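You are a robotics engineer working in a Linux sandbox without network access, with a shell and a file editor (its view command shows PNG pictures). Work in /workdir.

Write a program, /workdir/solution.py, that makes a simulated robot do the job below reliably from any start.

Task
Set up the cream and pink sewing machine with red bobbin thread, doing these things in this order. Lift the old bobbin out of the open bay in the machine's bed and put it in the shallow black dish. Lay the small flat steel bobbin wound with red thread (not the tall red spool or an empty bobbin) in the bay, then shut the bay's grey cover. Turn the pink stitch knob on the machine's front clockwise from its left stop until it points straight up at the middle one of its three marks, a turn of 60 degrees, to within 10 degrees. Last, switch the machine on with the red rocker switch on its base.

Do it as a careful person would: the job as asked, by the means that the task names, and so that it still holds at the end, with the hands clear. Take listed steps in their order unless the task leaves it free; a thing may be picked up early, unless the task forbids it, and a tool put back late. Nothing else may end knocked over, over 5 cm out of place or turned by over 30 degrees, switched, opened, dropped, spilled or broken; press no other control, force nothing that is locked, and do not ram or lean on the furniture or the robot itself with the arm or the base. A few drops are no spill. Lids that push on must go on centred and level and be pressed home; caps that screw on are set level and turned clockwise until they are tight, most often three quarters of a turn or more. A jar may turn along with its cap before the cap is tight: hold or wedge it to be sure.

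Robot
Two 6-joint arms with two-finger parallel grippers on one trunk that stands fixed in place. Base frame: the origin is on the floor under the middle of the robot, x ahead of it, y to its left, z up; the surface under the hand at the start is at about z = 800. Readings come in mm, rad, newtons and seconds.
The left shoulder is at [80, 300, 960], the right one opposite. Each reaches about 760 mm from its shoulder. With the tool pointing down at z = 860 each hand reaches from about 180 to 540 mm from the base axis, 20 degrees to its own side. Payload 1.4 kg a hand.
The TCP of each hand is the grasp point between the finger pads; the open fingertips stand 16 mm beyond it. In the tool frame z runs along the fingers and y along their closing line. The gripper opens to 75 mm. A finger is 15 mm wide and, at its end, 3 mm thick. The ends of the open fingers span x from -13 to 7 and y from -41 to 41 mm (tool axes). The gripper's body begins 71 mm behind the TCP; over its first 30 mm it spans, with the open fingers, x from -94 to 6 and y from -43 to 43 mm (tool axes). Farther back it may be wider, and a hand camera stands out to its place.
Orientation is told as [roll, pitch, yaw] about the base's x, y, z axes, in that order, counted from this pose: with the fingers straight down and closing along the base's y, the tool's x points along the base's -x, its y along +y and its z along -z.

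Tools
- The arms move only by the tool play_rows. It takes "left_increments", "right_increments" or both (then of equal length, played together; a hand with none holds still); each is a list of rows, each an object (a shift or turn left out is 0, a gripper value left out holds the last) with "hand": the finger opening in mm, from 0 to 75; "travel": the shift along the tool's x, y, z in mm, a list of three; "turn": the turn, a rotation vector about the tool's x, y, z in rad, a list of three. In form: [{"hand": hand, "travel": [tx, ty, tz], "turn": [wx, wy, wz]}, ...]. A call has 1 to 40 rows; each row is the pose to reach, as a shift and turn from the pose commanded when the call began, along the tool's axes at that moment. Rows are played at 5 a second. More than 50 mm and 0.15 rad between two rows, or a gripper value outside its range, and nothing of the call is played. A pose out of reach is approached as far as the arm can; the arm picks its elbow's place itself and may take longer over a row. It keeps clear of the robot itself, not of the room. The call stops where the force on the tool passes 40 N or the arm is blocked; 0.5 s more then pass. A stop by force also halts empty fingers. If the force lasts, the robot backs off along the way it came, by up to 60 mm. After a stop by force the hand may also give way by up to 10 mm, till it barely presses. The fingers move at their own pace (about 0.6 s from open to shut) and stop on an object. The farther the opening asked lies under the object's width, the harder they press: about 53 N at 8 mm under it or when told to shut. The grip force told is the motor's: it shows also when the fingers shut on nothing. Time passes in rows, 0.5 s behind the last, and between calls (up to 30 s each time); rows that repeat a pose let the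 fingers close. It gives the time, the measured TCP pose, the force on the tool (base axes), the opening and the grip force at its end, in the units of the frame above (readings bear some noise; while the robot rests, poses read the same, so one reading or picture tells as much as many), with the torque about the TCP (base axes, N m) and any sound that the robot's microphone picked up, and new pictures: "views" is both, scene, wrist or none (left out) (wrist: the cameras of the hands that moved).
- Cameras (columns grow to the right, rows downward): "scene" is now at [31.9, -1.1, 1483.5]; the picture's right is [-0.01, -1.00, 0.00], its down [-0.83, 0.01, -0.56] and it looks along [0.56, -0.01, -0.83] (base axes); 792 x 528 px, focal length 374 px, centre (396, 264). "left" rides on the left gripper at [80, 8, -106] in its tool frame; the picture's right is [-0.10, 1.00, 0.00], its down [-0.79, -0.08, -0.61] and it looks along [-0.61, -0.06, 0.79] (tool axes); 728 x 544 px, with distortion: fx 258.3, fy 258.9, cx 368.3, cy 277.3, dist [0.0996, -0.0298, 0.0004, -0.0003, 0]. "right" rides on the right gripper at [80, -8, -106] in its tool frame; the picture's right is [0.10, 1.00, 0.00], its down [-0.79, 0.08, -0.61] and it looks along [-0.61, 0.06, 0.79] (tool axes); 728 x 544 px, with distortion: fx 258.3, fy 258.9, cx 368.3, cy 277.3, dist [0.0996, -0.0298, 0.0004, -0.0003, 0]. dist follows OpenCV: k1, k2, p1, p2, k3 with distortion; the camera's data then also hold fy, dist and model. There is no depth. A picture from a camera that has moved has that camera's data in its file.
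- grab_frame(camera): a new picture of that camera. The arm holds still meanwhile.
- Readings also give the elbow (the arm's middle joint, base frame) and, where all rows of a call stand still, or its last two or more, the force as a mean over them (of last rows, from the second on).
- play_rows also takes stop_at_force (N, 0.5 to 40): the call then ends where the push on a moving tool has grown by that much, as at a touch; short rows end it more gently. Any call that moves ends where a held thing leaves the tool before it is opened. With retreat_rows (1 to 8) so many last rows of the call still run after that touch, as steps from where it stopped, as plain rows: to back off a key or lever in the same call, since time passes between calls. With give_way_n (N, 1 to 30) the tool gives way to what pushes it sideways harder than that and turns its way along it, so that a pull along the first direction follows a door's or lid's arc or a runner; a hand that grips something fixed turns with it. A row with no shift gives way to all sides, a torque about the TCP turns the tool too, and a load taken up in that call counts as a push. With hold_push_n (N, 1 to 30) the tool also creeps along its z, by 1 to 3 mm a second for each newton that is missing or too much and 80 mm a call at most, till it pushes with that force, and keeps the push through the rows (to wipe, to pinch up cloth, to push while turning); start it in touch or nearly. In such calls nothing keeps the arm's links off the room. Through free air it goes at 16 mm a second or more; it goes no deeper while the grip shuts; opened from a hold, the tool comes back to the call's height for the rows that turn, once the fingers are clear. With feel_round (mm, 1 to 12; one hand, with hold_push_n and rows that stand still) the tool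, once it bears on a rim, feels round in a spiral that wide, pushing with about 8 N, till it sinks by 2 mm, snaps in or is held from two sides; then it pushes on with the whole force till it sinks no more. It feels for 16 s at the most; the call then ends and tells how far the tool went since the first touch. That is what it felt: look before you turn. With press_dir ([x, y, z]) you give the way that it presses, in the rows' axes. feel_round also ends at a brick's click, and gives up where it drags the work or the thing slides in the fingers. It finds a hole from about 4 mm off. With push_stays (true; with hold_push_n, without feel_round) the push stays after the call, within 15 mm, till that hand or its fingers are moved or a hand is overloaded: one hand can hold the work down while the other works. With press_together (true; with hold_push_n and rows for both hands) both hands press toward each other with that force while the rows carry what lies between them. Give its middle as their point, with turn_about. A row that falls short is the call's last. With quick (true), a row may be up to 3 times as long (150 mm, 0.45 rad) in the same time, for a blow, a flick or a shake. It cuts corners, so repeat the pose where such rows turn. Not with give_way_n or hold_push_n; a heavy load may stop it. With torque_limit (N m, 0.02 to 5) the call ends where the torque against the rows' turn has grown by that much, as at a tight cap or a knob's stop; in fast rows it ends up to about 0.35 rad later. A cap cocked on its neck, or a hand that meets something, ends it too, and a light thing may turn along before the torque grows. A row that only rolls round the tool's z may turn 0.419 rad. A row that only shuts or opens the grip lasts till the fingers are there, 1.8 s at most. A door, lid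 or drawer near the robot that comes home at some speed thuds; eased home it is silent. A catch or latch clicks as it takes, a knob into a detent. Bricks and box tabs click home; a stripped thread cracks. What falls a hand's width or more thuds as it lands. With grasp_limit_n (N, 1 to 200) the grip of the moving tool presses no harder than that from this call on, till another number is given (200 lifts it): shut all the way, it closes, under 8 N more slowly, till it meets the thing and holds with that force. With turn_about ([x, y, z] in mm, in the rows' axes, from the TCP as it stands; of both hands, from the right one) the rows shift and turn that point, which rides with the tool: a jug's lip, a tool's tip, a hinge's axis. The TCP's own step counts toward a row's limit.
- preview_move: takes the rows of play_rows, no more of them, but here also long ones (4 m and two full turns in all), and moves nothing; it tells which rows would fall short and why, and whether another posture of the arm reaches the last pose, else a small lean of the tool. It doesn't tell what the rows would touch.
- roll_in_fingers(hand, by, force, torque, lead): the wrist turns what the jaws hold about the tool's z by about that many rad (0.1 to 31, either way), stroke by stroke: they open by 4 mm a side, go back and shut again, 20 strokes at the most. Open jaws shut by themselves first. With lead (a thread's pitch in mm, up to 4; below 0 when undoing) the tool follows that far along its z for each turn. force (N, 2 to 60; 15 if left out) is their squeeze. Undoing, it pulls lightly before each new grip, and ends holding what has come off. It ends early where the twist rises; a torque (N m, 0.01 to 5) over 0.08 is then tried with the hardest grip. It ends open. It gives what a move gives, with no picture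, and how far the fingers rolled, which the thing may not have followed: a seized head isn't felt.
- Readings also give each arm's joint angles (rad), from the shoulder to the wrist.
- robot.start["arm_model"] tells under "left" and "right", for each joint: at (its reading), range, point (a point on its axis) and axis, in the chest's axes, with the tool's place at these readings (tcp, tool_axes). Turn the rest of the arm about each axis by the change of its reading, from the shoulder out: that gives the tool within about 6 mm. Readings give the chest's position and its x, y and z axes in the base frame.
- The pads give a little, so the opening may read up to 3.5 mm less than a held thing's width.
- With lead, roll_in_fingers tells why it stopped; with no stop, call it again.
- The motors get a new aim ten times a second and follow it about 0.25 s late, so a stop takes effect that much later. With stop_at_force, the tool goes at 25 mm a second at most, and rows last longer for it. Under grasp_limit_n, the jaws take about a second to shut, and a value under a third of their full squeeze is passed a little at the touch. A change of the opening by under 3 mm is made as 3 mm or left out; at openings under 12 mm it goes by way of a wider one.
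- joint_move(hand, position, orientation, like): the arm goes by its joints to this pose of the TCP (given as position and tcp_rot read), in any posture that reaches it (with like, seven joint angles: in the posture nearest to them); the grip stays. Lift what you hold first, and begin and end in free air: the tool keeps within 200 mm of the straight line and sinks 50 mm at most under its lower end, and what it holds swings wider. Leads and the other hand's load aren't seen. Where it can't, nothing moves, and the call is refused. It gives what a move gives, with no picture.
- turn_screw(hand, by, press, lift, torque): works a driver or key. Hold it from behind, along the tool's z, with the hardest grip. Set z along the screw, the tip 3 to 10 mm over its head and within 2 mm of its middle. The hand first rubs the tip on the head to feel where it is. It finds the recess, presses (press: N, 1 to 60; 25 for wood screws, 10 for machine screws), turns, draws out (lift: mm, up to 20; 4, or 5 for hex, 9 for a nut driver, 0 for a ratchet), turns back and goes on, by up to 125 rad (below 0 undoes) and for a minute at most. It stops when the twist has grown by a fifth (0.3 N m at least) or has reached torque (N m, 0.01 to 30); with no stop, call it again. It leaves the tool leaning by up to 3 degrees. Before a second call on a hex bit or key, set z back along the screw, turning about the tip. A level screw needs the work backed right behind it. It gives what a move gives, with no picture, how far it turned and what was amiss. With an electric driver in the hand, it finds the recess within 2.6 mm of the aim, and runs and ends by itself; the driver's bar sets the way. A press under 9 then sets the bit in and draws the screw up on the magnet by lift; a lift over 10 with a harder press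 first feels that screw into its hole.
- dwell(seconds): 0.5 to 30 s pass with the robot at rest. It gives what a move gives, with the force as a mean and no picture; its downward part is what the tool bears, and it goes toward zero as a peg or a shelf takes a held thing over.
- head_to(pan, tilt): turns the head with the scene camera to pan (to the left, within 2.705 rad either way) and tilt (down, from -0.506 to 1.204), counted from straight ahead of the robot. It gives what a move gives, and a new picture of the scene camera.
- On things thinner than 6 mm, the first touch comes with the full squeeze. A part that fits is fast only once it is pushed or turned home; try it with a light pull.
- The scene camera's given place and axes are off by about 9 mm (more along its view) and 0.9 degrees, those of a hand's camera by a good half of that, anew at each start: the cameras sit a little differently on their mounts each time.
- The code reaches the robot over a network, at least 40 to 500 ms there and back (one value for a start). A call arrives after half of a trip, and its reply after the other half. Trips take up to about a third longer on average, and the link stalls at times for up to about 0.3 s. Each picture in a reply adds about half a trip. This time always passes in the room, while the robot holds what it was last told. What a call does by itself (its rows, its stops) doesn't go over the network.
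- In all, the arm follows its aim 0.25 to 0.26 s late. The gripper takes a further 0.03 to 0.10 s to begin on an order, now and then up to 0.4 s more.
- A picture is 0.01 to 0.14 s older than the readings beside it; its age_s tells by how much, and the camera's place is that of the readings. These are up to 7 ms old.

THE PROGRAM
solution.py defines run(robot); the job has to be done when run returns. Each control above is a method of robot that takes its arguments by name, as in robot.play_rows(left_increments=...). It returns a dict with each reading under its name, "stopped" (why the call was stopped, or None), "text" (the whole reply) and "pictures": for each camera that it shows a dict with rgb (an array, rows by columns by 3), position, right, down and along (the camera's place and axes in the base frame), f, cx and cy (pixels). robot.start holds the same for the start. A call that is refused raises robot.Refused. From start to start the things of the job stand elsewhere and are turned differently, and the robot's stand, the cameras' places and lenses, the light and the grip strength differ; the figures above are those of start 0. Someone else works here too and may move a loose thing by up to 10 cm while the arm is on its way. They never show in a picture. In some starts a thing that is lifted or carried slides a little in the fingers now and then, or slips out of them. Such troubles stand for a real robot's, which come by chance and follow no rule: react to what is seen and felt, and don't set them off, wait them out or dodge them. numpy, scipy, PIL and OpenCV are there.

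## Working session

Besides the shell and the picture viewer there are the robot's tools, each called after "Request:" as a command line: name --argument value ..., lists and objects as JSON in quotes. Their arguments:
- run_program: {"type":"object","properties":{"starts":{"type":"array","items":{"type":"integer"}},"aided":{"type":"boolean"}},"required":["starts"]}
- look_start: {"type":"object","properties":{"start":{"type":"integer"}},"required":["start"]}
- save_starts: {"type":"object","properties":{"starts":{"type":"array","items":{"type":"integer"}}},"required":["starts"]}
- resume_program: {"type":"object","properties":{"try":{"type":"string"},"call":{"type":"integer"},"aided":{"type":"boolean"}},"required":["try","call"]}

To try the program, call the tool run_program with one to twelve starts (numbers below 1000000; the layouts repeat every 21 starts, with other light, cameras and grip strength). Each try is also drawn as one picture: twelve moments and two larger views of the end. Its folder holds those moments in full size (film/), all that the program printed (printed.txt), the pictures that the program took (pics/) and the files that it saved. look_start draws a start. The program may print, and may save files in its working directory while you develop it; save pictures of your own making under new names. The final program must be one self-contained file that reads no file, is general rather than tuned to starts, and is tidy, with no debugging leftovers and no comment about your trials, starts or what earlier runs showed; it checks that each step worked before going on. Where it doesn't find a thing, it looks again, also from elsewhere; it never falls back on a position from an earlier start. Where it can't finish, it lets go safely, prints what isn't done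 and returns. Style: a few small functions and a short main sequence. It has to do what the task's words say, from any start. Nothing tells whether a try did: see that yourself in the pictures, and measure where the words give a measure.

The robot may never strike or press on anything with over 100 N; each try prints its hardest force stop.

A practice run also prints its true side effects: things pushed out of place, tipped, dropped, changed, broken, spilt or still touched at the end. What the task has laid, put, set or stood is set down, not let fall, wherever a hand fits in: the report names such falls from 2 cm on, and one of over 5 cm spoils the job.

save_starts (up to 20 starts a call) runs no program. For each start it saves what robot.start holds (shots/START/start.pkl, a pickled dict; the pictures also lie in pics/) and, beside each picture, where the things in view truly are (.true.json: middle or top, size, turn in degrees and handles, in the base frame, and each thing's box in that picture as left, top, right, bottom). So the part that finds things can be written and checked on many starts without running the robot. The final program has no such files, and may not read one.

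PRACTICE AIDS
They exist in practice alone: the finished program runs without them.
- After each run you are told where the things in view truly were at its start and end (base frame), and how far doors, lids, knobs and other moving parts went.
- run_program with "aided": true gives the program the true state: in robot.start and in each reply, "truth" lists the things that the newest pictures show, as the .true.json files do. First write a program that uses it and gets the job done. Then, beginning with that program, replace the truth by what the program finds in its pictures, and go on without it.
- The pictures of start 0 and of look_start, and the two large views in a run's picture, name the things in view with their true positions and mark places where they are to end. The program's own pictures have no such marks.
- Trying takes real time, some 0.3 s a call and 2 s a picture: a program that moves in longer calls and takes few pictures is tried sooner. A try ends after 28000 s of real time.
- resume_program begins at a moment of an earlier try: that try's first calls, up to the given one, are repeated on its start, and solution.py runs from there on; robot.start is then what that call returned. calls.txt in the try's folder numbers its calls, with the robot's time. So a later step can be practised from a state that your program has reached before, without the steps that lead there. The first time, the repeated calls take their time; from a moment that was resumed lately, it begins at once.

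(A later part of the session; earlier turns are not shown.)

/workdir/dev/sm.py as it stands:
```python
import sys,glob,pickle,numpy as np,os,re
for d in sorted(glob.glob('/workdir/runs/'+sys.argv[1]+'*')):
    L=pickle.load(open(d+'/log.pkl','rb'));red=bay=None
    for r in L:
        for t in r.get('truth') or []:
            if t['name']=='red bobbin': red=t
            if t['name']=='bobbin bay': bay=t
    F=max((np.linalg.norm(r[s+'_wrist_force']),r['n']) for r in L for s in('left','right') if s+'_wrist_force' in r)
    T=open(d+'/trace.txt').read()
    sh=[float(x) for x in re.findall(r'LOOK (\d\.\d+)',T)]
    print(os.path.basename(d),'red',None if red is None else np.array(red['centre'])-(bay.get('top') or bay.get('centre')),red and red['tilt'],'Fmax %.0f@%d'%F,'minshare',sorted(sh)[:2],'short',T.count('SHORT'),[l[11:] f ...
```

Request:
run_program --starts '[43,44,47,48]' --aided true

```text
start 43: the program ran to its end; ended at 371 s after 226 calls; force stops 2, the hardest at 40 N; side effects: none; picture: runs/018_start43/film.png
truly, at the start (base frame, mm): fitted bobbin middle [590.0, 90.0, 849.0], turned 90.0 degrees; coin dish top [390.0, -80.0, 804.0], turned 90.0 degrees; red bobbin middle [451.0, 51.0, 806.0], turned 179.0 degrees; bobbin bay top [590.0, 90.0, 843.0], turned -90.0 degrees; bobbin cover middle [619.0, 90.0, 896.0], turned to 100.0 degrees (shut 0.0, open 100.0); stitch dial middle [613.0, -60.0, 990.0], turned to 0.0 degrees (shut 0.0, open 120.0); sewing machine power switch middle [562.0, -90.0, 829.0], turned to -12.0 degrees (shut -12.0, open 12.0); worn knee panel middle [402.0, 253.0, 801.0], its own corners [[461.0, 171.0, 801.0], [481.0, 308.0, 801.0], [346.0, 332.0, 801.0], [326.0, 196.0, 801.0]],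 100% lying open; denim pocket middle [411.0, 432.0, 801.0], its own corners [[485.0, 374.0, 801.0], [468.0, 501.0, 801.0], [340.0, 489.0, 801.0], [358.0, 362.0, 801.0]], 100% lying open; pin cushion middle [391.0, -451.0, 819.0]; empty bobbin middle [565.0, -310.0, 806.0], turned -90.0 degrees; empty bobbin middle [565.0, -350.0, 806.0], turned -90.0 degrees; red thread spool middle [555.0, -190.0, 827.0], turned -90.0 degrees; sewing bench upper left drawer middle [465.0, -355.0, 689.0], slid to 0.0 (shut 0.0, open 328.0); sewing bench upper far left drawer middle [465.0, 235.0, 689.0], slid to 0.0 (shut 0.0, open 328.0); coin dish middle [390.0, -80.0, 807.0], turned 90.0 degrees
truly, at the end (base frame, mm): fitted bobbin middle [400.0, -78.0, 814.0], turned 84.0 degrees; coin dish top [390.0, -80.0, 804.0], turned 90.0 degrees; red bobbin middle [591.0, 90.0, 849.0], turned 174.0 degrees; bobbin bay top [590.0, 90.0, 843.0], turned -90.0 degrees; bobbin cover middle [619.0, 90.0, 896.0], turned to 100.0 degrees (shut 0.0, open 100.0); stitch dial middle [613.0, -60.0, 990.0], turned to 0.0 degrees (shut 0.0, open 120.0); sewing machine power switch middle [562.0, -90.0, 829.0], turned to -12.0 degrees (shut -12.0, open 12.0); sewing machine sew key middle [627.0, 192.0, 990.0], slid to -0.0 (shut 0.0, open 3.0); pin cushion middle [391.0, -451.0, 819.0]; sewing machine middle [675.0, 85.0, 952.0], turned -90.0 degrees; sewing machine needle bar middle [667.0, 190.0, 914.0], slid to -0.0 (shut 0.0, open 12.0); presser foot lever middle [622.0, 242.0, 999.0], turned to 0.9 degrees (shut 0.0, open 50.0); presser foot middle [685.0, 190.0, 899.0], slid to 0.3 (shut -1.0, open 19.0); fitted thread spool middle [695.0, -30.0, 1120.0], turned 90.0 degrees; stock ribbon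 reel middle [495.0, -550.0, 812.0], turned -90.0 degrees; sewing machine handwheel middle [685.0, -133.0, 1030.0], turned to -0.0 degrees (shut 0.0, open 360.0)
truly, parts that move: bobbin cover turns from 0 (shut) to 100 (open) degrees: 100 at the start, 100 to 100 on the way, 100 at the end; stitch dial turns from 0 (shut) to 120 (open) degrees: 0 at the start, 0 to 0 on the way, 0 at the end; sewing machine power switch turns from -12 (shut) to 12 (open) degrees: -12 at the start, -12 to -12 on the way, -12 at the end; sewing bench upper left drawer slides from 0 (shut) to 328 (open) mm: 0 at the start, 0 to 0 on the way, 0 at the end; sewing bench upper far left drawer slides from 0 (shut) to 328 (open) mm: 0 at the start, 0 to 0 on the way, 0 at the end; presser foot lever turns from 0 (shut) to 50 (open) degrees: 0.2 at the start, 0.2 to 0.9 on the way, 0.9 at the end; sewing machine sew key slides from 0 (shut) to 3 (open) mm: -0 at the start, -0 to -0 on the way, -0 at the end; sewing machine needle bar slides from 0 (shut) to 12 (open) mm: -0 at the start, -0 to -0 on the way, -0 at the end
Trying again: the bobbin slipped out of the fingers
Trying again: the fingers missed the bobbin
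Trying again: the bobbin slipped out of the fingers

start 44: the program ran to its end; ended at 254 s after 163 calls; force stops 0; side effects: none; picture: runs/018_start44/film.png
truly, at the start (base frame, mm): fitted bobbin middle [540.0, -10.0, 849.0], turned 90.0 degrees; coin dish top [340.0, -180.0, 804.0], turned 90.0 degrees; red bobbin middle [415.0, -86.0, 806.0], turned -136.0 degrees; bobbin bay top [540.0, -10.0, 843.0], turned -90.0 degrees; bobbin cover middle [569.0, -10.0, 896.0], turned to 100.0 degrees (shut 0.0, open 100.0); stitch dial middle [563.0, -160.0, 990.0], turned to 0.0 degrees (shut 0.0, open 120.0); sewing machine power switch middle [512.0, -190.0, 829.0], turned to -12.0 degrees (shut -12.0, open 12.0); denim pocket middle [361.0, 332.0, 801.0], its own corners [[435.0, 274.0, 801.0], [418.0, 401.0, 801.0], [290.0, 389.0, 801.0], [308.0, 262.0, 801.0]], 100% lying open; red thread spool middle [505.0, -290.0, 827.0], turned -90.0 degrees; coin dish middle [340.0, -180.0, 807.0], turned 90.0 degrees; empty bobbin middle [515.0, -410.0, 806.0], turned -90.0 degrees; worn knee panel middle [352.0, 153.0, 801.0], its own corners [[411.0, 71.0, 801.0], [431.0, 208.0, 801.0], [296.0, 232.0, 801.0], [276.0, 96.0, 801.0]], 100% lying open; empty bobbin middle [515.0, -450.0, 806.0], turned -90.0 degrees; skirt hem panel middle [621.0, 331.0, 800.0], its own corners [[744.0, 275.0, 801.0], [738.0, 394.0, 801.0], [502.0, 383.0, 801.0], [507.0, 264.0, 801.0]], 100% lying open; sewing bench upper left drawer middle [415.0, -455.0, 689.0], slid to 0.0 (shut 0.0, open 328.0); sewing bench upper far left drawer middle [415.0, 135.0, 689.0], slid to 0.0 (shut 0.0, open 328.0)
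truly, at the end (base frame, mm): fitted bobbin middle [333.0, -182.0, 810.0], turned 11.0 degrees; coin dish top [340.0, -180.0, 804.0], turned 90.0 degrees; red bobbin middle [543.0, -9.0, 849.0], turned -113.0 degrees; bobbin bay top [540.0, -10.0, 843.0], turned -90.0 degrees; bobbin cover middle [569.0, -10.0, 896.0], turned to 100.0 degrees (shut 0.0, open 100.0); stitch dial middle [563.0, -160.0, 990.0], turned to 0.0 degrees (shut 0.0, open 120.0); sewing machine power switch middle [512.0, -190.0, 829.0], turned to -12.0 degrees (shut -12.0, open 12.0); sewing machine sew key middle [577.0, 92.0, 990.0], slid to -0.0 (shut 0.0, open 3.0); sewing machine middle [625.0, -15.0, 952.0], turned -90.0 degrees; sewing machine needle bar middle [617.0, 90.0, 914.0], slid to -0.0 (shut 0.0, open 12.0); presser foot lever middle [572.0, 142.0, 1000.0], turned to 0.3 degrees (shut 0.0, open 50.0); pin cushion middle [341.0, -551.0, 819.0]; presser foot middle [635.0, 90.0, 899.0], slid to 0.1 (shut -1.0, open 19.0); empty bobbin middle [515.0, -410.0, 806.0], turned -90.0 degrees; empty bobbin middle [515.0, -450.0, 806.0], turned -90.0 degrees; fitted thread spool middle [645.0, -130.0, 1120.0], turned 90.0 degrees
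truly, parts that move: bobbin cover turns from 0 (shut) to 100 (open) degrees: 100 at the start, 100 to 100 on the way, 100 at the end; stitch dial turns from 0 (shut) to 120 (open) degrees: 0 at the start, 0 to 0 on the way, 0 at the end; sewing machine power switch turns from -12 (shut) to 12 (open) degrees: -12 at the start, -12 to -12 on the way, -12 at the end; sewing bench upper left drawer slides from 0 (shut) to 328 (open) mm: 0 at the start, 0 to 0 on the way, 0 at the end; sewing bench upper far left drawer slides from 0 (shut) to 328 (open) mm: 0 at the start, 0 to 0 on the way, 0 at the end; presser foot lever turns from 0 (shut) to 50 (open) degrees: 0.2 at the start, 0.2 to 0.3 on the way, 0.3 at the end; sewing machine sew key slides from 0 (shut) to 3 (open) mm: -0 at the start, -0 to -0 on the way, -0 at the end; sewing machine needle bar slides from 0 (shut) to 12 (open) mm: -0 at the start, -0 to -0 on the way, -0 at the end
Trying again: the bobbin slipped out of the fingers
Trying again: the bobbin slipped out of the fingers

start 47: the program ran to its end; ended at 109 s after 83 calls; force stops 0; side effects: none; picture: runs/018_start47/film.png
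truly, at the start (base frame, mm): fitted bobbin middle [540.0, 40.0, 849.0], turned 90.0 degrees; coin dish top [340.0, -130.0, 804.0], turned 90.0 degrees; red bobbin middle [412.0, 42.0, 806.0], turned 71.0 degrees; bobbin bay top [540.0, 40.0, 843.0], turned -90.0 degrees; bobbin cover middle [569.0, 40.0, 896.0], turned to 100.0 degrees (shut 0.0, open 100.0); stitch dial middle [563.0, -110.0, 990.0], turned to 0.0 degrees (shut 0.0, open 120.0); sewing machine power switch middle [512.0, -140.0, 829.0], turned to -12.0 degrees (shut -12.0, open 12.0); denim pocket middle [361.0, 382.0, 801.0], its own corners [[435.0, 324.0, 801.0], [418.0, 451.0, 801.0], [290.0, 439.0, 801.0], [308.0, 312.0, 801.0]], 100% lying open; red thread spool middle [505.0, -240.0, 827.0], turned -90.0 degrees; worn knee panel middle [352.0, 203.0, 801.0], its own corners [[411.0, 121.0, 801.0], [431.0, 258.0, 801.0], [296.0, 282.0, 801.0], [276.0, 146.0, 801.0]], 100% lying open; empty bobbin middle [515.0, -360.0, 806.0], turned -90.0 degrees; coin dish middle [340.0, -130.0, 807.0], turned 90.0 degrees; pin cushion middle [341.0, -501.0, 819.0]; sewing bench upper left drawer middle [415.0, -405.0, 689.0], slid to 0.0 (shut 0.0, open 328.0); sewing bench upper far left drawer middle [415.0, 185.0, 689.0], slid to 0.0 (shut 0.0, open 328.0); presser foot lever middle [572.0, 192.0, 1000.0], turned to 0.2 degrees (shut 0.0, open 50.0)
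truly, at the end (base frame, mm): fitted bobbin middle [352.0, -94.0, 810.0], turned 90.0 degrees; coin dish top [340.0, -130.0, 804.0], turned 90.0 degrees; red bobbin middle [536.0, 41.0, 849.0], turned 69.0 degrees; bobbin bay top [540.0, 40.0, 843.0], turned -90.0 degrees; bobbin cover middle [569.0, 40.0, 896.0], turned to 100.0 degrees (shut 0.0, open 100.0); stitch dial middle [563.0, -110.0, 990.0], turned to 0.0 degrees (shut 0.0, open 120.0); sewing machine power switch middle [512.0, -140.0, 829.0], turned to -12.0 degrees (shut -12.0, open 12.0); sewing machine sew key middle [577.0, 142.0, 990.0], slid to -0.0 (shut 0.0, open 3.0); sewing machine middle [625.0, 35.0, 952.0], turned -90.0 degrees; pin cushion middle [341.0, -501.0, 819.0]; sewing machine needle bar middle [617.0, 140.0, 914.0], slid to -0.0 (shut 0.0, open 12.0); presser foot lever middle [572.0, 192.0, 1000.0], turned to 0.2 degrees (shut 0.0, open 50.0); presser foot middle [635.0, 140.0, 899.0], slid to 0.1 (shut -1.0, open 19.0); empty bobbin middle [515.0, -400.0, 806.0], turned -90.0 degrees; empty bobbin middle [515.0, -360.0, 806.0], turned -90.0 degrees; fitted thread spool middle [645.0, -80.0, 1120.0], turned 90.0 degrees
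truly, parts that move: bobbin cover turns from 0 (shut) to 100 (open) degrees: 100 at the start, 100 to 100 on the way, 100 at the end; stitch dial turns from 0 (shut) to 120 (open) degrees: 0 at the start, 0 to 0 on the way, 0 at the end; sewing machine power switch turns from -12 (shut) to 12 (open) degrees: -12 at the start, -12 to -12 on the way, -12 at the end; sewing bench upper left drawer slides from 0 (shut) to 328 (open) mm: 0 at the start, 0 to 0 on the way, 0 at the end; sewing bench upper far left drawer slides from 0 (shut) to 328 (open) mm: 0 at the start, 0 to 0 on the way, 0 at the end; presser foot lever turns from 0 (shut) to 50 (open) degrees: 0.2 at the start, 0.2 to 0.2 on the way, 0.2 at the end; sewing machine sew key slides from 0 (shut) to 3 (open) mm: -0 at the start, -0 to -0 on the way, -0 at the end; sewing machine needle bar slides from 0 (shut) to 12 (open) mm: -0 at the start, -0 to -0 on the way, -0 at the end
Trying again: the bobbin slipped out of the fingers
Trying again: the bobbin slipped out of the fingers

start 48: the program ran to its end; ended at 251 s after 166 calls; force stops 0; side effects: none; picture: runs/018_start48/film.png
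truly, at the start (base frame, mm): fitted bobbin middle [540.0, 40.0, 849.0], turned 90.0 degrees; coin dish top [340.0, -130.0, 804.0], turned 90.0 degrees; red bobbin middle [362.0, -10.0, 806.0], turned 159.0 degrees; bobbin bay top [540.0, 40.0, 843.0], turned -90.0 degrees; bobbin cover middle [569.0, 40.0, 896.0], turned to 100.0 degrees (shut 0.0, open 100.0); stitch dial middle [563.0, -110.0, 990.0], turned to 0.0 degrees (shut 0.0, open 120.0); sewing machine power switch middle [512.0, -140.0, 829.0], turned to -12.0 degrees (shut -12.0, open 12.0); denim pocket middle [361.0, 382.0, 801.0], its own corners [[435.0, 324.0, 801.0], [418.0, 451.0, 801.0], [290.0, 439.0, 801.0], [308.0, 312.0, 801.0]], 100% lying open; red thread spool middle [505.0, -240.0, 827.0], turned -90.0 degrees; worn knee panel middle [352.0, 203.0, 801.0], its own corners [[411.0, 121.0, 801.0], [431.0, 258.0, 801.0], [296.0, 282.0, 801.0], [276.0, 146.0, 801.0]], 100% lying open; empty bobbin middle [515.0, -360.0, 806.0], turned -90.0 degrees; coin dish middle [340.0, -130.0, 807.0], turned 90.0 degrees; pin cushion middle [341.0, -501.0, 819.0]; sewing bench upper left drawer middle [415.0, -405.0, 689.0], slid to 0.0 (shut 0.0, open 328.0); sewing bench upper far left drawer middle [415.0, 185.0, 689.0], slid to 0.0 (shut 0.0, open 328.0); presser foot lever middle [572.0, 192.0, 1000.0], turned to 0.2 degrees (shut 0.0, open 50.0)
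truly, at the end (base frame, mm): fitted bobbin middle [341.0, -132.0, 810.0], turned 89.0 degrees; coin dish top [340.0, -130.0, 804.0], turned 90.0 degrees; red bobbin middle [550.0, 34.0, 849.0], turned -122.0 degrees; bobbin bay top [540.0, 40.0, 843.0], turned -90.0 degrees; bobbin cover middle [569.0, 40.0, 896.0], turned to 100.0 degrees (shut 0.0, open 100.0); stitch dial middle [563.0, -110.0, 990.0], turned to 0.0 degrees (shut 0.0, open 120.0); sewing machine power switch middle [512.0, -140.0, 829.0], turned to -12.0 degrees (shut -12.0, open 12.0); sewing machine sew key middle [577.0, 142.0, 990.0], slid to -0.0 (shut 0.0, open 3.0); sewing machine middle [625.0, 35.0, 952.0], turned -90.0 degrees; pin cushion middle [341.0, -501.0, 819.0]; sewing machine needle bar middle [617.0, 140.0, 914.0], slid to -0.0 (shut 0.0, open 12.0); presser foot lever middle [572.0, 192.0, 999.0], turned to 0.9 degrees (shut 0.0, open 50.0); presser foot middle [635.0, 140.0, 899.0], slid to 0.3 (shut -1.0, open 19.0); empty bobbin middle [515.0, -400.0, 806.0], turned -90.0 degrees; empty bobbin middle [515.0, -360.0, 806.0], turned -90.0 degrees; fitted thread spool middle [645.0, -80.0, 1120.0], turned 90.0 degrees
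truly, parts that move: bobbin cover turns from 0 (shut) to 100 (open) degrees: 100 at the start, 100 to 100 on the way, 100 at the end; stitch dial turns from 0 (shut) to 120 (open) degrees: 0 at the start, 0 to 0 on the way, 0 at the end; sewing machine power switch turns from -12 (shut) to 12 (open) degrees: -12 at the start, -12 to -12 on the way, -12 at the end; sewing bench upper left drawer slides from 0 (shut) to 328 (open) mm: 0 at the start, 0 to 0 on the way, 0 at the end; sewing bench upper far left drawer slides from 0 (shut) to 328 (open) mm: 0 at the start, 0 to 0 on the way, 0 at the end; presser foot lever turns from 0 (shut) to 50 (open) degrees: 0.2 at the start, 0.2 to 0.9 on the way, 0.9 at the end; sewing machine sew key slides from 0 (shut) to 3 (open) mm: -0 at the start, -0 to -0 on the way, -0 at the end; sewing machine needle bar slides from 0 (shut) to 12 (open) mm: -0 at the start, -0 to -0 on the way, -0 at the end
Trying again: the bobbin slipped out of the fingers
Trying again: the fingers missed the bobbin
Trying again: the bobbin slipped out of the fingers
```

```bash
cd /workdir; python dev/sm.py 018; grep -v "pose_over" runs/018_start43/trace.txt | cut -c1-150 | sed -n '20,175p'
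```

```text
018_start43 red [1. 0. 6.] 0 Fmax 29@85 minshare [0.68, 0.69] short 0 ['stow_old_bobbin the bobbin slipped out of the fingers', 'stow_old_bobbin the fingers missed the bobbin', 'fit_red_bobbin the bobbin slipped out of the fingers']
018_start44 red [3. 1. 6.] 0 Fmax 9@44 minshare [0.69, 0.7] short 0 ['stow_old_bobbin the bobbin slipped out of the fingers', 'fit_red_bobbin the bobbin slipped out of the fingers']
018_start47 red [-4.  1.  6.] 0 Fmax 9@68 minshare [0.63, 0.63] short 0 ['stow_old_bobbin the bobbin slipped out of the fingers', 'fit_red_bobbin the bobbin slipped out of the fingers']
018_start48 red [10. -6.  6.] 0 Fmax 31@77 minshare [0.71, 0.71] short 0 ['stow_old_bobbin the bobbin slipped out of the fingers', 'stow_old_bobbin the fingers missed the bobbin', 'fit_red_bobbin the bobbin slipped out of the fingers']
21 l 31.0 tip [2.2 -0.4 858.6] lag [0 1 -1] F [2 0 1] g 33.8
22 l 32.3 tip [3.2 -0.9 857.4] lag [-2 2 -8] F [1 0 2] g 33.8
23 l 33.6 tip [-0.9 0.4 842.7] lag [-1 2 -6] F [1 -1 2] g 33.8
24 l 35.9 tip [0.3 -0.3 842.5] lag [-2 2 -6] F [8 -3 4] g 19.5
25 l 37.1 tip [-2. 2.5 842.8] lag [0 0 0] F [-5 3 1] g 19.5
26 l 39.2 tip [-1.1 -0.4 848.8] lag [1 0 5] F [-9 5 -2] g 19.5
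27 l 41.1 tip [-0.9 -0.4 856. ] lag [2 0 10] F [-3 2 -1] g 19.5
28 l 42.4 tip [1.2 0.7 863.5] lag [1 -1 12] F [-6 3 -3] g 19.5
29 l 44.4 tip [1.3 0.5 875.7] lag [0 -2 9] F [11 -6 -1] g 19.5
30 l 46.2 tip [-0.6 0. 878.9] lag [1 -2 8] F [9 -5 0] g 19.5
?? DROP stow_old_bobbin row 2 of 6 from [-0.6 0. 878.9]
31 l 49.3 tip [-68.5 0.6 879.6] lag [0 -3 7] F [1 0 -1] g 0.0
!! TROUBLE stow_old_bobbin the bobbin slipped out of the fingers
== stow_old_bobbin
33 l 51.4 tip [-31.7 2.1 945.4] lag [2 -2 -2] F [-5 2 -3] g 34.0
34 l LOOK 0.70 tip [-31.9 1.4 947.5] moved [-0.2 -0.7 2.1] fit[555, 85, 810]t90 red[451, 51, 806]t0 cover=100.0 dial=0.0
> find_in_bay None 0.12
35 l 55.4 tip [-187.7 0.7 897. ] lag [-3 -1 3] F [3 -2 0] g 34.0
36 l LOOK 0.90 tip [-187.9 0.2 897.1] moved [-0.2 -0.5 0.2] fit[555, 85, 810]t90 red[451, 51, 806]t0 cover=100.0 dial=0.0
> find_in_dish None 0.00
37 l 59.5 tip [-239.4 69.7 898.4] lag [-1 0 2] F [2 -2 -1] g 34.0
38 l LOOK 0.88 tip [-241.2 55.6 895.6] moved [-1.8 -14.1 -2.8] fit[555, 85, 810]t90 red[451, 51, 806]t0 cover=100.0 dial=0.0
> find_in_dish None 0.00
39 l 63.5 tip [-239.5 -98.7 903.2] lag [0 -1 -3] F [-4 4 -2] g 34.0
40 l LOOK 0.83 tip [-237.1 -98.1 899.9] moved [2.4 0.6 -3.3] fit[555, 85, 810]t90 red[451, 51, 806]t0 cover=100.0 dial=0.0
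> find_in_dish None 0.00
41 l 67.0 tip [-149.4 -167.5 903.8] lag [-1 -3 -4] F [1 0 0] g 34.0
42 l LOOK 0.89 tip [-155.4 -161.9 904.9] moved [-6. 5.6 1. ] fit[555, 85, 810]t90 red[451, 51, 806]t0 cover=100.0 dial=0.0
> find_in_dish None 0.00
43 l 73.5 tip [-241.7 239.9 898.3] lag [2 0 2] F [-3 0 -1] g 34.0
44 l LOOK 0.82 tip [-240. 241.4 901.4] moved [1.7 1.5 3.1] fit[555, 85, 810]t90 red[451, 51, 806]t0 cover=100.0 dial=0.0
> find_in_dish None 0.00
45 l 77.7 tip [-154.5 151.1 899.3] lag [4 -1 1] F [-3 1 0] g 34.0
46 l LOOK 0.82 tip [-157.9 157.7 899.6] moved [-3.3 6.6 0.4] fit[555, 85, 810]t90 red[451, 51, 806]t0 cover=100.0 dial=0.0
> find_in_dish None 0.00
47 l 80.0 tip [-155.8 157.6 900.5] lag [2 -1 0] F [-2 1 0] g 45.0
48 l 82.9 tip [-190.2 1.9 899.6] lag [0 -2 0] F [-3 4 -1] g 45.0
49 l LOOK 0.90 tip [-189.9 -1.2 898.7] moved [0.3 -3.1 -0.9] fit[555, 85, 810]t90 red[451, 51, 806]t0 cover=100.0 dial=0.0
> find_on_bench None 0.35
50 l 87.2 tip [-238.9 69.8 897.7] lag [-1 0 2] F [2 -2 -1] g 45.0
51 l LOOK 0.91 tip [-240.7 55.5 894.1] moved [-1.8 -14.4 -3.6] fit[555, 85, 810]t90 red[451, 51, 806]t0 cover=100.0 dial=0.0
> find_on_bench None 0.35
52 l 91.3 tip [-240.7 -100.4 902. ] lag [1 0 -2] F [-3 4 -2] g 45.0
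53 l LOOK 0.84 tip [-238.4 -99. 899.9] moved [2.3 1.4 -2.1] fit[555, 85, 810]t90 red[451, 51, 806]t0 cover=100.0 dial=0.0
> find_on_bench None 0.35
54 l 95.0 tip [-151.3 -167.5 902.4] lag [1 -2 -2] F [-2 5 0] g 45.0
55 l LOOK 0.88 tip [-156.7 -162.3 903.2] moved [-5.4 5.2 0.8] fit[555, 85, 810]t90 red[451, 51, 806]t0 cover=100.0 dial=0.0
> find_on_bench None 0.35
56 l 101.6 tip [-240.8 241.2 901.2] lag [1 -1 -1] F [-3 -1 -1] g 45.0
57 l LOOK 0.87 tip [-239.1 241.9 904. ] moved [1.7 0.8 2.8] fit[555, 85, 810]t90 red[451, 51, 806]t0 cover=100.0 dial=0.0
> find_on_bench None 0.35
58 l 106.0 tip [-153.5 150.1 898.1] lag [3 0 2] F [-2 1 -1] g 45.0
59 l LOOK 0.83 tip [-157.5 157.1 898.8] moved [-4. 7. 0.7] fit[555, 85, 810]t90 red[451, 51, 806]t0 cover=100.0 dial=0.0
> find_on_bench None 0.35
60 l 110.1 tip [-190.1 1. 900. ] lag [0 -1 0] F [-2 3 0] g 45.0
61 l LOOK 0.88 tip [-189.3 -1.7 898.8] moved [0.7 -2.8 -1.2] fit[555, 85, 810]t90 red[451, 51, 806]t0 cover=100.0 dial=0.0
> find_on_bench [-37.7 -3.4 800.4] 0.40
63 l 115.2 tip [-37.1 -4.9 869.2] lag [0 1 -4] F [-4 1 0] g 45.0
64 l LOOK 0.80 tip [-36.7 -4.5 867.6] moved [0.4 0.4 -1.6] fit[555, 85, 810]t90 red[451, 51, 806]t0 cover=100.0 dial=0.0
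> find_on_bench [-39.7 -3.8 800.3] 0.59
65 l 118.1 tip [-35.8 -4.6 850.9] lag [-4 2 -23] F [-4 0 7] g 44.8
66 l LOOK 0.77 tip [-35.9 -4.2 851.4] moved [-0.1 0.4 0.4] fit[555, 85, 810]t90 red[451, 51, 806]t0 cover=100.0 dial=0.0
> find_on_bench [-36.4 -5.2 797.7] 0.56
67 l 121.0 tip [-36.3 -5. 849.6] lag [-10 2 -46] F [-6 1 15] g 44.5
68 l 122.3 tip [-36.4 -5. 849.3] lag [-11 1 -47] F [-8 3 14] g 44.5
69 l 123.6 tip [-37.1 -6.5 849.5] lag [-11 2 -47] F [-10 5 12] g 44.5
70 l 124.9 tip [-37.1 -6.5 849.5] lag [-11 2 -47] F [-9 5 13] g 44.5
71 l 126.2 tip [-36.9 -6.2 849.5] lag [-11 2 -47] F [-6 2 14] g 44.5
72 l 127.4 tip [-36.9 -6.2 849.6] lag [-11 2 -47] F [-6 2 14] g 44.5
73 l 128.7 tip [-36.8 -6. 849.5] lag [-11 2 -47] F [-5 2 15] g 44.5
74 l 130.0 tip [-37. -6.2 849.3] lag [-11 2 -47] F [-12 6 13] g 44.8
75 l 131.3 tip [-37.4 -5.9 850.3] lag [-11 2 -31] F [-7 4 6] g 45.0
76 l 132.6 tip [-37.5 -6. 850.2] lag [-13 2 -35] F [-6 3 8] g 44.8
77 l 133.9 tip [-37.4 -6. 849.9] lag [-13 2 -40] F [-6 2 10] g 44.8
78 l 135.2 tip [-36.9 -5.8 849.3] lag [-13 2 -46] F [-7 2 13] g 44.8
79 l 136.5 tip [-36.7 -6. 848.7] lag [-12 2 -51] F [-6 2 17] g 44.5
80 l 137.8 tip [-36.5 -6. 848.7] lag [-12 2 -57] F [-7 3 17] g 44.5
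81 l 139.1 tip [-36.3 -5.9 848.1] lag [-11 2 -62] F [-9 3 20] g 44.5
82 l 140.4 tip [-36.5 -6.1 847.7] lag [-10 2 -67] F [-13 5 21] g 44.5
83 l 141.7 tip [-36.3 -5.6 847.3] lag [-10 1 -72] F [-16 6 23] g 44.2
84 l 143.0 tip [-36.3 -5.6 847.3] lag [-10 1 -72] F [-15 7 23] g 44.2
85 l 144.2 tip [-36. -5.4 847.2] lag [-10 1 -72] F [-16 8 23] g 44.2
86 l 145.6 tip [-36. -5.4 847.2] lag [-10 1 -72] F [-15 7 23] g 44.2
87 l 146.8 tip [-36. -5.4 847.2] lag [-10 0 -72] F [-15 6 23] g 44.2
88 l 148.1 tip [-36.1 -5.4 847.3] lag [-10 0 -72] F [-13 5 23] g 44.2
89 l 149.4 tip [-36.1 -5.4 847.3] lag [-10 0 -72] F [-13 5 24] g 44.2
90 l 150.7 tip [-36.1 -5.4 847.3] lag [-10 0 -72] F [-14 6 24] g 44.2
91 l 152.0 tip [-36.1 -5.4 847.3] lag [-10 0 -72] F [-14 5 23] g 44.2
92 l 156.7 tip [-35.6 -12.7 846.9] lag [-10 8 -72] F [-14 3 22] g 0.0
93 l 157.6 tip [-37.2 -13.7 848.5] lag [-8 9 -74] F [1 -1 1] g 2.5 stopped in row 1 (left hand): the force on the tool passed its limit at 40 N (the r
!! TROUBLE stow_old_bobbin the fingers missed the bobbin
94 l 159.1 tip [-39. -13.1 864.4] lag [2 -1 14] F [0 0 -3] g 2.5 stops so far: 1, the hardest at 40 N
95 l 160.6 tip [-67.4 -13.4 869.1] lag [-1 0 9] F [5 -2 -1] g 2.5 stops so far: 1, the hardest at 40 N
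== stow_old_bobbin
97 l 162.9 tip [-31.4 0.9 944.5] lag [2 -1 -2] F [-6 2 -2] g 34.5 stops so far: 1, the hardest at 40 N
98 l 163.8 tip [-31.3 0.9 944.5] lag [2 -1 -2] F [-6 2 -2] g 34.5 stops so far: 1, the hardest at 40 N
98 l LOOK 0.68 tip [-31.7 0.4 945.3] moved [-0.3 -0.5 0.8] fit[555, 85, 810]t90 red[451, 51, 806]t0 cover=100.0 dial=0.0
> find_in_bay None 0.13
99 l 166.9 tip [-188.2 -0.6 896.9] lag [-2 1 3] F [4 -1 1] g 34.5 stops so far: 1, the hardest at 40 N
100 l 167.8 tip [-188.3 -0.6 896.9] lag [-2 1 3] F [3 -3 0] g 34.5 stops so far: 1, the hardest at 40 N
100 l LOOK 0.89 tip [-188.3 -1.1 897.1] moved [-0.1 -0.5 0.1] fit[555, 85, 810]t90 red[451, 51, 806]t0 cover=100.0 dial=0.0
> find_in_dish None 0.00
101 l 171.0 tip [-239.2 70.3 893.8] lag [-1 0 6] F [2 -1 -2] g 34.5 stops so far: 1, the hardest at 40 N
102 l 171.9 tip [-239.2 70.3 893.8] lag [-1 0 6] F [1 -2 -1] g 34.5 stops so far: 1, the hardest at 40 N
102 l LOOK 0.87 tip [-241.2 55.7 891.7] moved [-2. -14.6 -2.1] fit[555, 85, 810]t90 red[451, 51, 806]t0 cover=100.0 dial=0.0
> find_in_dish None 0.00
103 l 174.9 tip [-239.9 -97. 899. ] lag [0 -3 1] F [-3 3 0] g 34.5 stops so far: 1, the hardest at 40 N
104 l 175.8 tip [-239.9 -97.1 899. ] lag [0 -3 1] F [-2 4 -1] g 34.5 stops so far: 1, the hardest at 40 N
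104 l LOOK 0.83 tip [-237.5 -95.8 895.5] moved [2.4 1.2 -3.5] fit[555, 85, 810]t90 red[451, 51, 806]t0 cover=100.0 dial=0.0
> find_in_dish None 0.00
105 l 178.5 tip [-148.5 -166.8 900.8] lag [-1 -3 -1] F [-4 5 -1] g 34.5 stops so far: 1, the hardest at 40 N
106 l 179.4 tip [-148.5 -166.9 900.9] lag [-1 -3 -1] F [-4 4 0] g 34.5 stops so far: 1, the hardest at 40 N
106 l LOOK 0.89 tip [-154. -161.2 901.5] moved [-5.5 5.6 0.8] fit[555, 85, 810]t90 red[451, 51, 806]t0 cover=100.0 dial=0.0
> find_in_dish None 0.00
107 l 185.0 tip [-241.7 239.8 897.2] lag [2 0 3] F [-2 -2 -2] g 34.5 stops so far: 1, the hardest at 40 N
108 l 185.9 tip [-241.6 239.8 897.3] lag [2 0 3] F [-3 -2 -2] g 34.5 stops so far: 1, the hardest at 40 N
108 l LOOK 0.80 tip [-240.1 241.2 900.2] moved [1.6 1.4 3. ] fit[555, 85, 810]t90 red[451, 51, 806]t0 cover=100.0 dial=0.0
> find_in_dish None 0.00
109 l 189.2 tip [-153.5 151.3 897.4] lag [3 -1 3] F [-4 1 -1] g 34.5 stops so far: 1, the hardest at 40 N
110 l 190.1 tip [-153.5 151.3 897.5] lag [3 -1 2] F [-2 1 0] g 34.5 stops so far: 1, the hardest at 40 N
110 l LOOK 0.82 tip [-156.9 157.9 898.4] moved [-3.4 6.6 0.9] fit[555, 85, 810]t90 red[451, 51, 806]t0 cover=100.0 dial=0.0
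> find_in_dish None 0.00
111 l 191.6 tip [-156.7 157.9 898. ] lag [3 -1 3] F [-1 1 0] g 45.5 stops so far: 1, the hardest at 40 N
112 l 194.4 tip [-190.9 1.7 898. ] lag [1 -2 2] F [-2 3 -1] g 45.5 stops so far: 1, the hardest at 40 N
113 l 195.3 tip [-190.9 1.7 898. ] lag [1 -2 2] F [-3 3 -1] g 45.5 stops so far: 1, the hardest at 40 N
113 l LOOK 0.87 tip [-190.1 -1.2 897. ] moved [0.8 -2.9 -1. ] fit[555, 85, 810]t90 red[451, 51, 806]t0 cover=100.0 dial=0.0
> find_on_bench None 0.35
114 l 198.8 tip [-238.2 69.6 895.4] lag [-2 0 5] F [1 -1 0] g 45.5 stops so far: 1, the hardest at 40 N
115 l 199.7 tip [-238.2 69.6 895.4] lag [-2 0 5] F [0 -2 0] g 45.5 stops so far: 1, the hardest at 40 N
115 l LOOK 0.90 tip [-240.7 55. 893. ] moved [-2.5 -14.6 -2.3] fit[555, 85, 810]t90 red[451, 51, 806]t0 cover=100.0 dial=0.0
> find_on_bench None 0.35
116 l 202.9 tip [-236.5 -96.7 897.5] lag [-3 -3 2] F [-4 5 -1] g 45.5 stops so far: 1, the hardest at 40 N
117 l 203.8 tip [-236.5 -96.7 897.5] lag [-3 -3 2] F [-2 3 -1] g 45.5 stops so far: 1, the hardest at 40 N
117 l LOOK 0.85 tip [-234.9 -95.3 892.7] moved [1.6 1.4 -4.9] fit[555, 85, 810]t90 red[451, 51, 806]t0 cover=100.0 dial=0.0
> find_on_bench None 0.35
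118 l 206.6 tip [-151.9 -166.5 900.5] lag [2 -3 -1] F [-3 5 -1] g 45.5 stops so far: 1, the hardest at 40 N
119 l 207.4 tip [-151.8 -166.6 900.5] lag [2 -3 -1] F [-3 5 0] g 45.5 stops so far: 1, the hardest at 40 N
119 l LOOK 0.88 tip [-157.1 -160.3 902.5] moved [-5.2 6.2 1.9] fit[555, 85, 810]t90 red[451, 51, 806]t0 cover=100.0 dial=0.0
> find_on_bench None 0.35
120 l 213.2 tip [-240.1 240. 897. ] lag [0 0 3] F [-2 -1 -1] g 45.5 stops so far: 1, the hardest at 40 N
121 l 214.1 tip [-240.1 240.1 897. ] lag [0 0 3] F [-3 -1 -1] g 45.5 stops so far: 1, the hardest at 40 N
121 l LOOK 0.89 tip [-237.9 240.7 899.9] moved [2.2 0.6 2.9] fit[555, 85, 810]t90 red[451, 51, 806]t0 cover=100.0 dial=0.0
> find_on_bench None 0.35
122 l 217.7 tip [-153.5 151.1 896.5] lag [3 -1 4] F [-6 1 -2] g 45.5 stops so far: 1, the hardest at 40 N
123 l 218.6 tip [-152.6 151.1 897.3] lag [3 -1 3] F [-4 1 -1] g 45.5 stops so far: 1, the hardest at 40 N
123 l LOOK 0.84 tip [-157.1 157.7 897.9] moved [-3.6 6.6 1.4] fit[555, 85, 810]t90 red[451, 51, 806]t0 cover=100.0 dial=0.0
> find_on_bench None 0.35
124 l 221.8 tip [-189.9 3.3 897.6] lag [0 -3 2] F [-3 3 -1] g 45.5 stops so far: 1, the hardest at 40 N
125 l 222.7 tip [-189.9 3.2 897.7] lag [0 -3 2] F [-1 3 -1] g 45.5 stops so far: 1, the hardest at 40 N
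125 l LOOK 0.87 tip [-189. 0.5 896.7] moved [0.9 -2.9 -0.9] fit[555, 85, 810]t90 red[451, 51, 806]t0 cover=100.0 dial=0.0
> find_on_bench [-39.1 -2.9 801.4] 0.42
127 l 227.1 tip [-36.5 -1.7 868.7] lag [-2 -1 -3] F [-5 3 0] g 45.5 stops so far: 1, the hardest at 40 N
128 l 228.0 tip [-36.5 -1.7 868.7] lag [-2 -1 -3] F [-6 3 0] g 45.5 stops so far: 1, the hardest at 40 N
128 l LOOK 0.80 tip [-36.6 -0.9 867. ] moved [-0.1 0.8 -1.7] fit[555, 85, 810]t90 red[451, 51, 806]t0 cover=100.0 dial=0.0
> find_on_bench [-35.2 -5.2 797.4] 0.58
129 l 230.1 tip [-36.4 -2.7 851.4] lag [-1 -4 -25] F [-10 5 8] g 45.0 stops so far: 1, the hardest at 40 N
```

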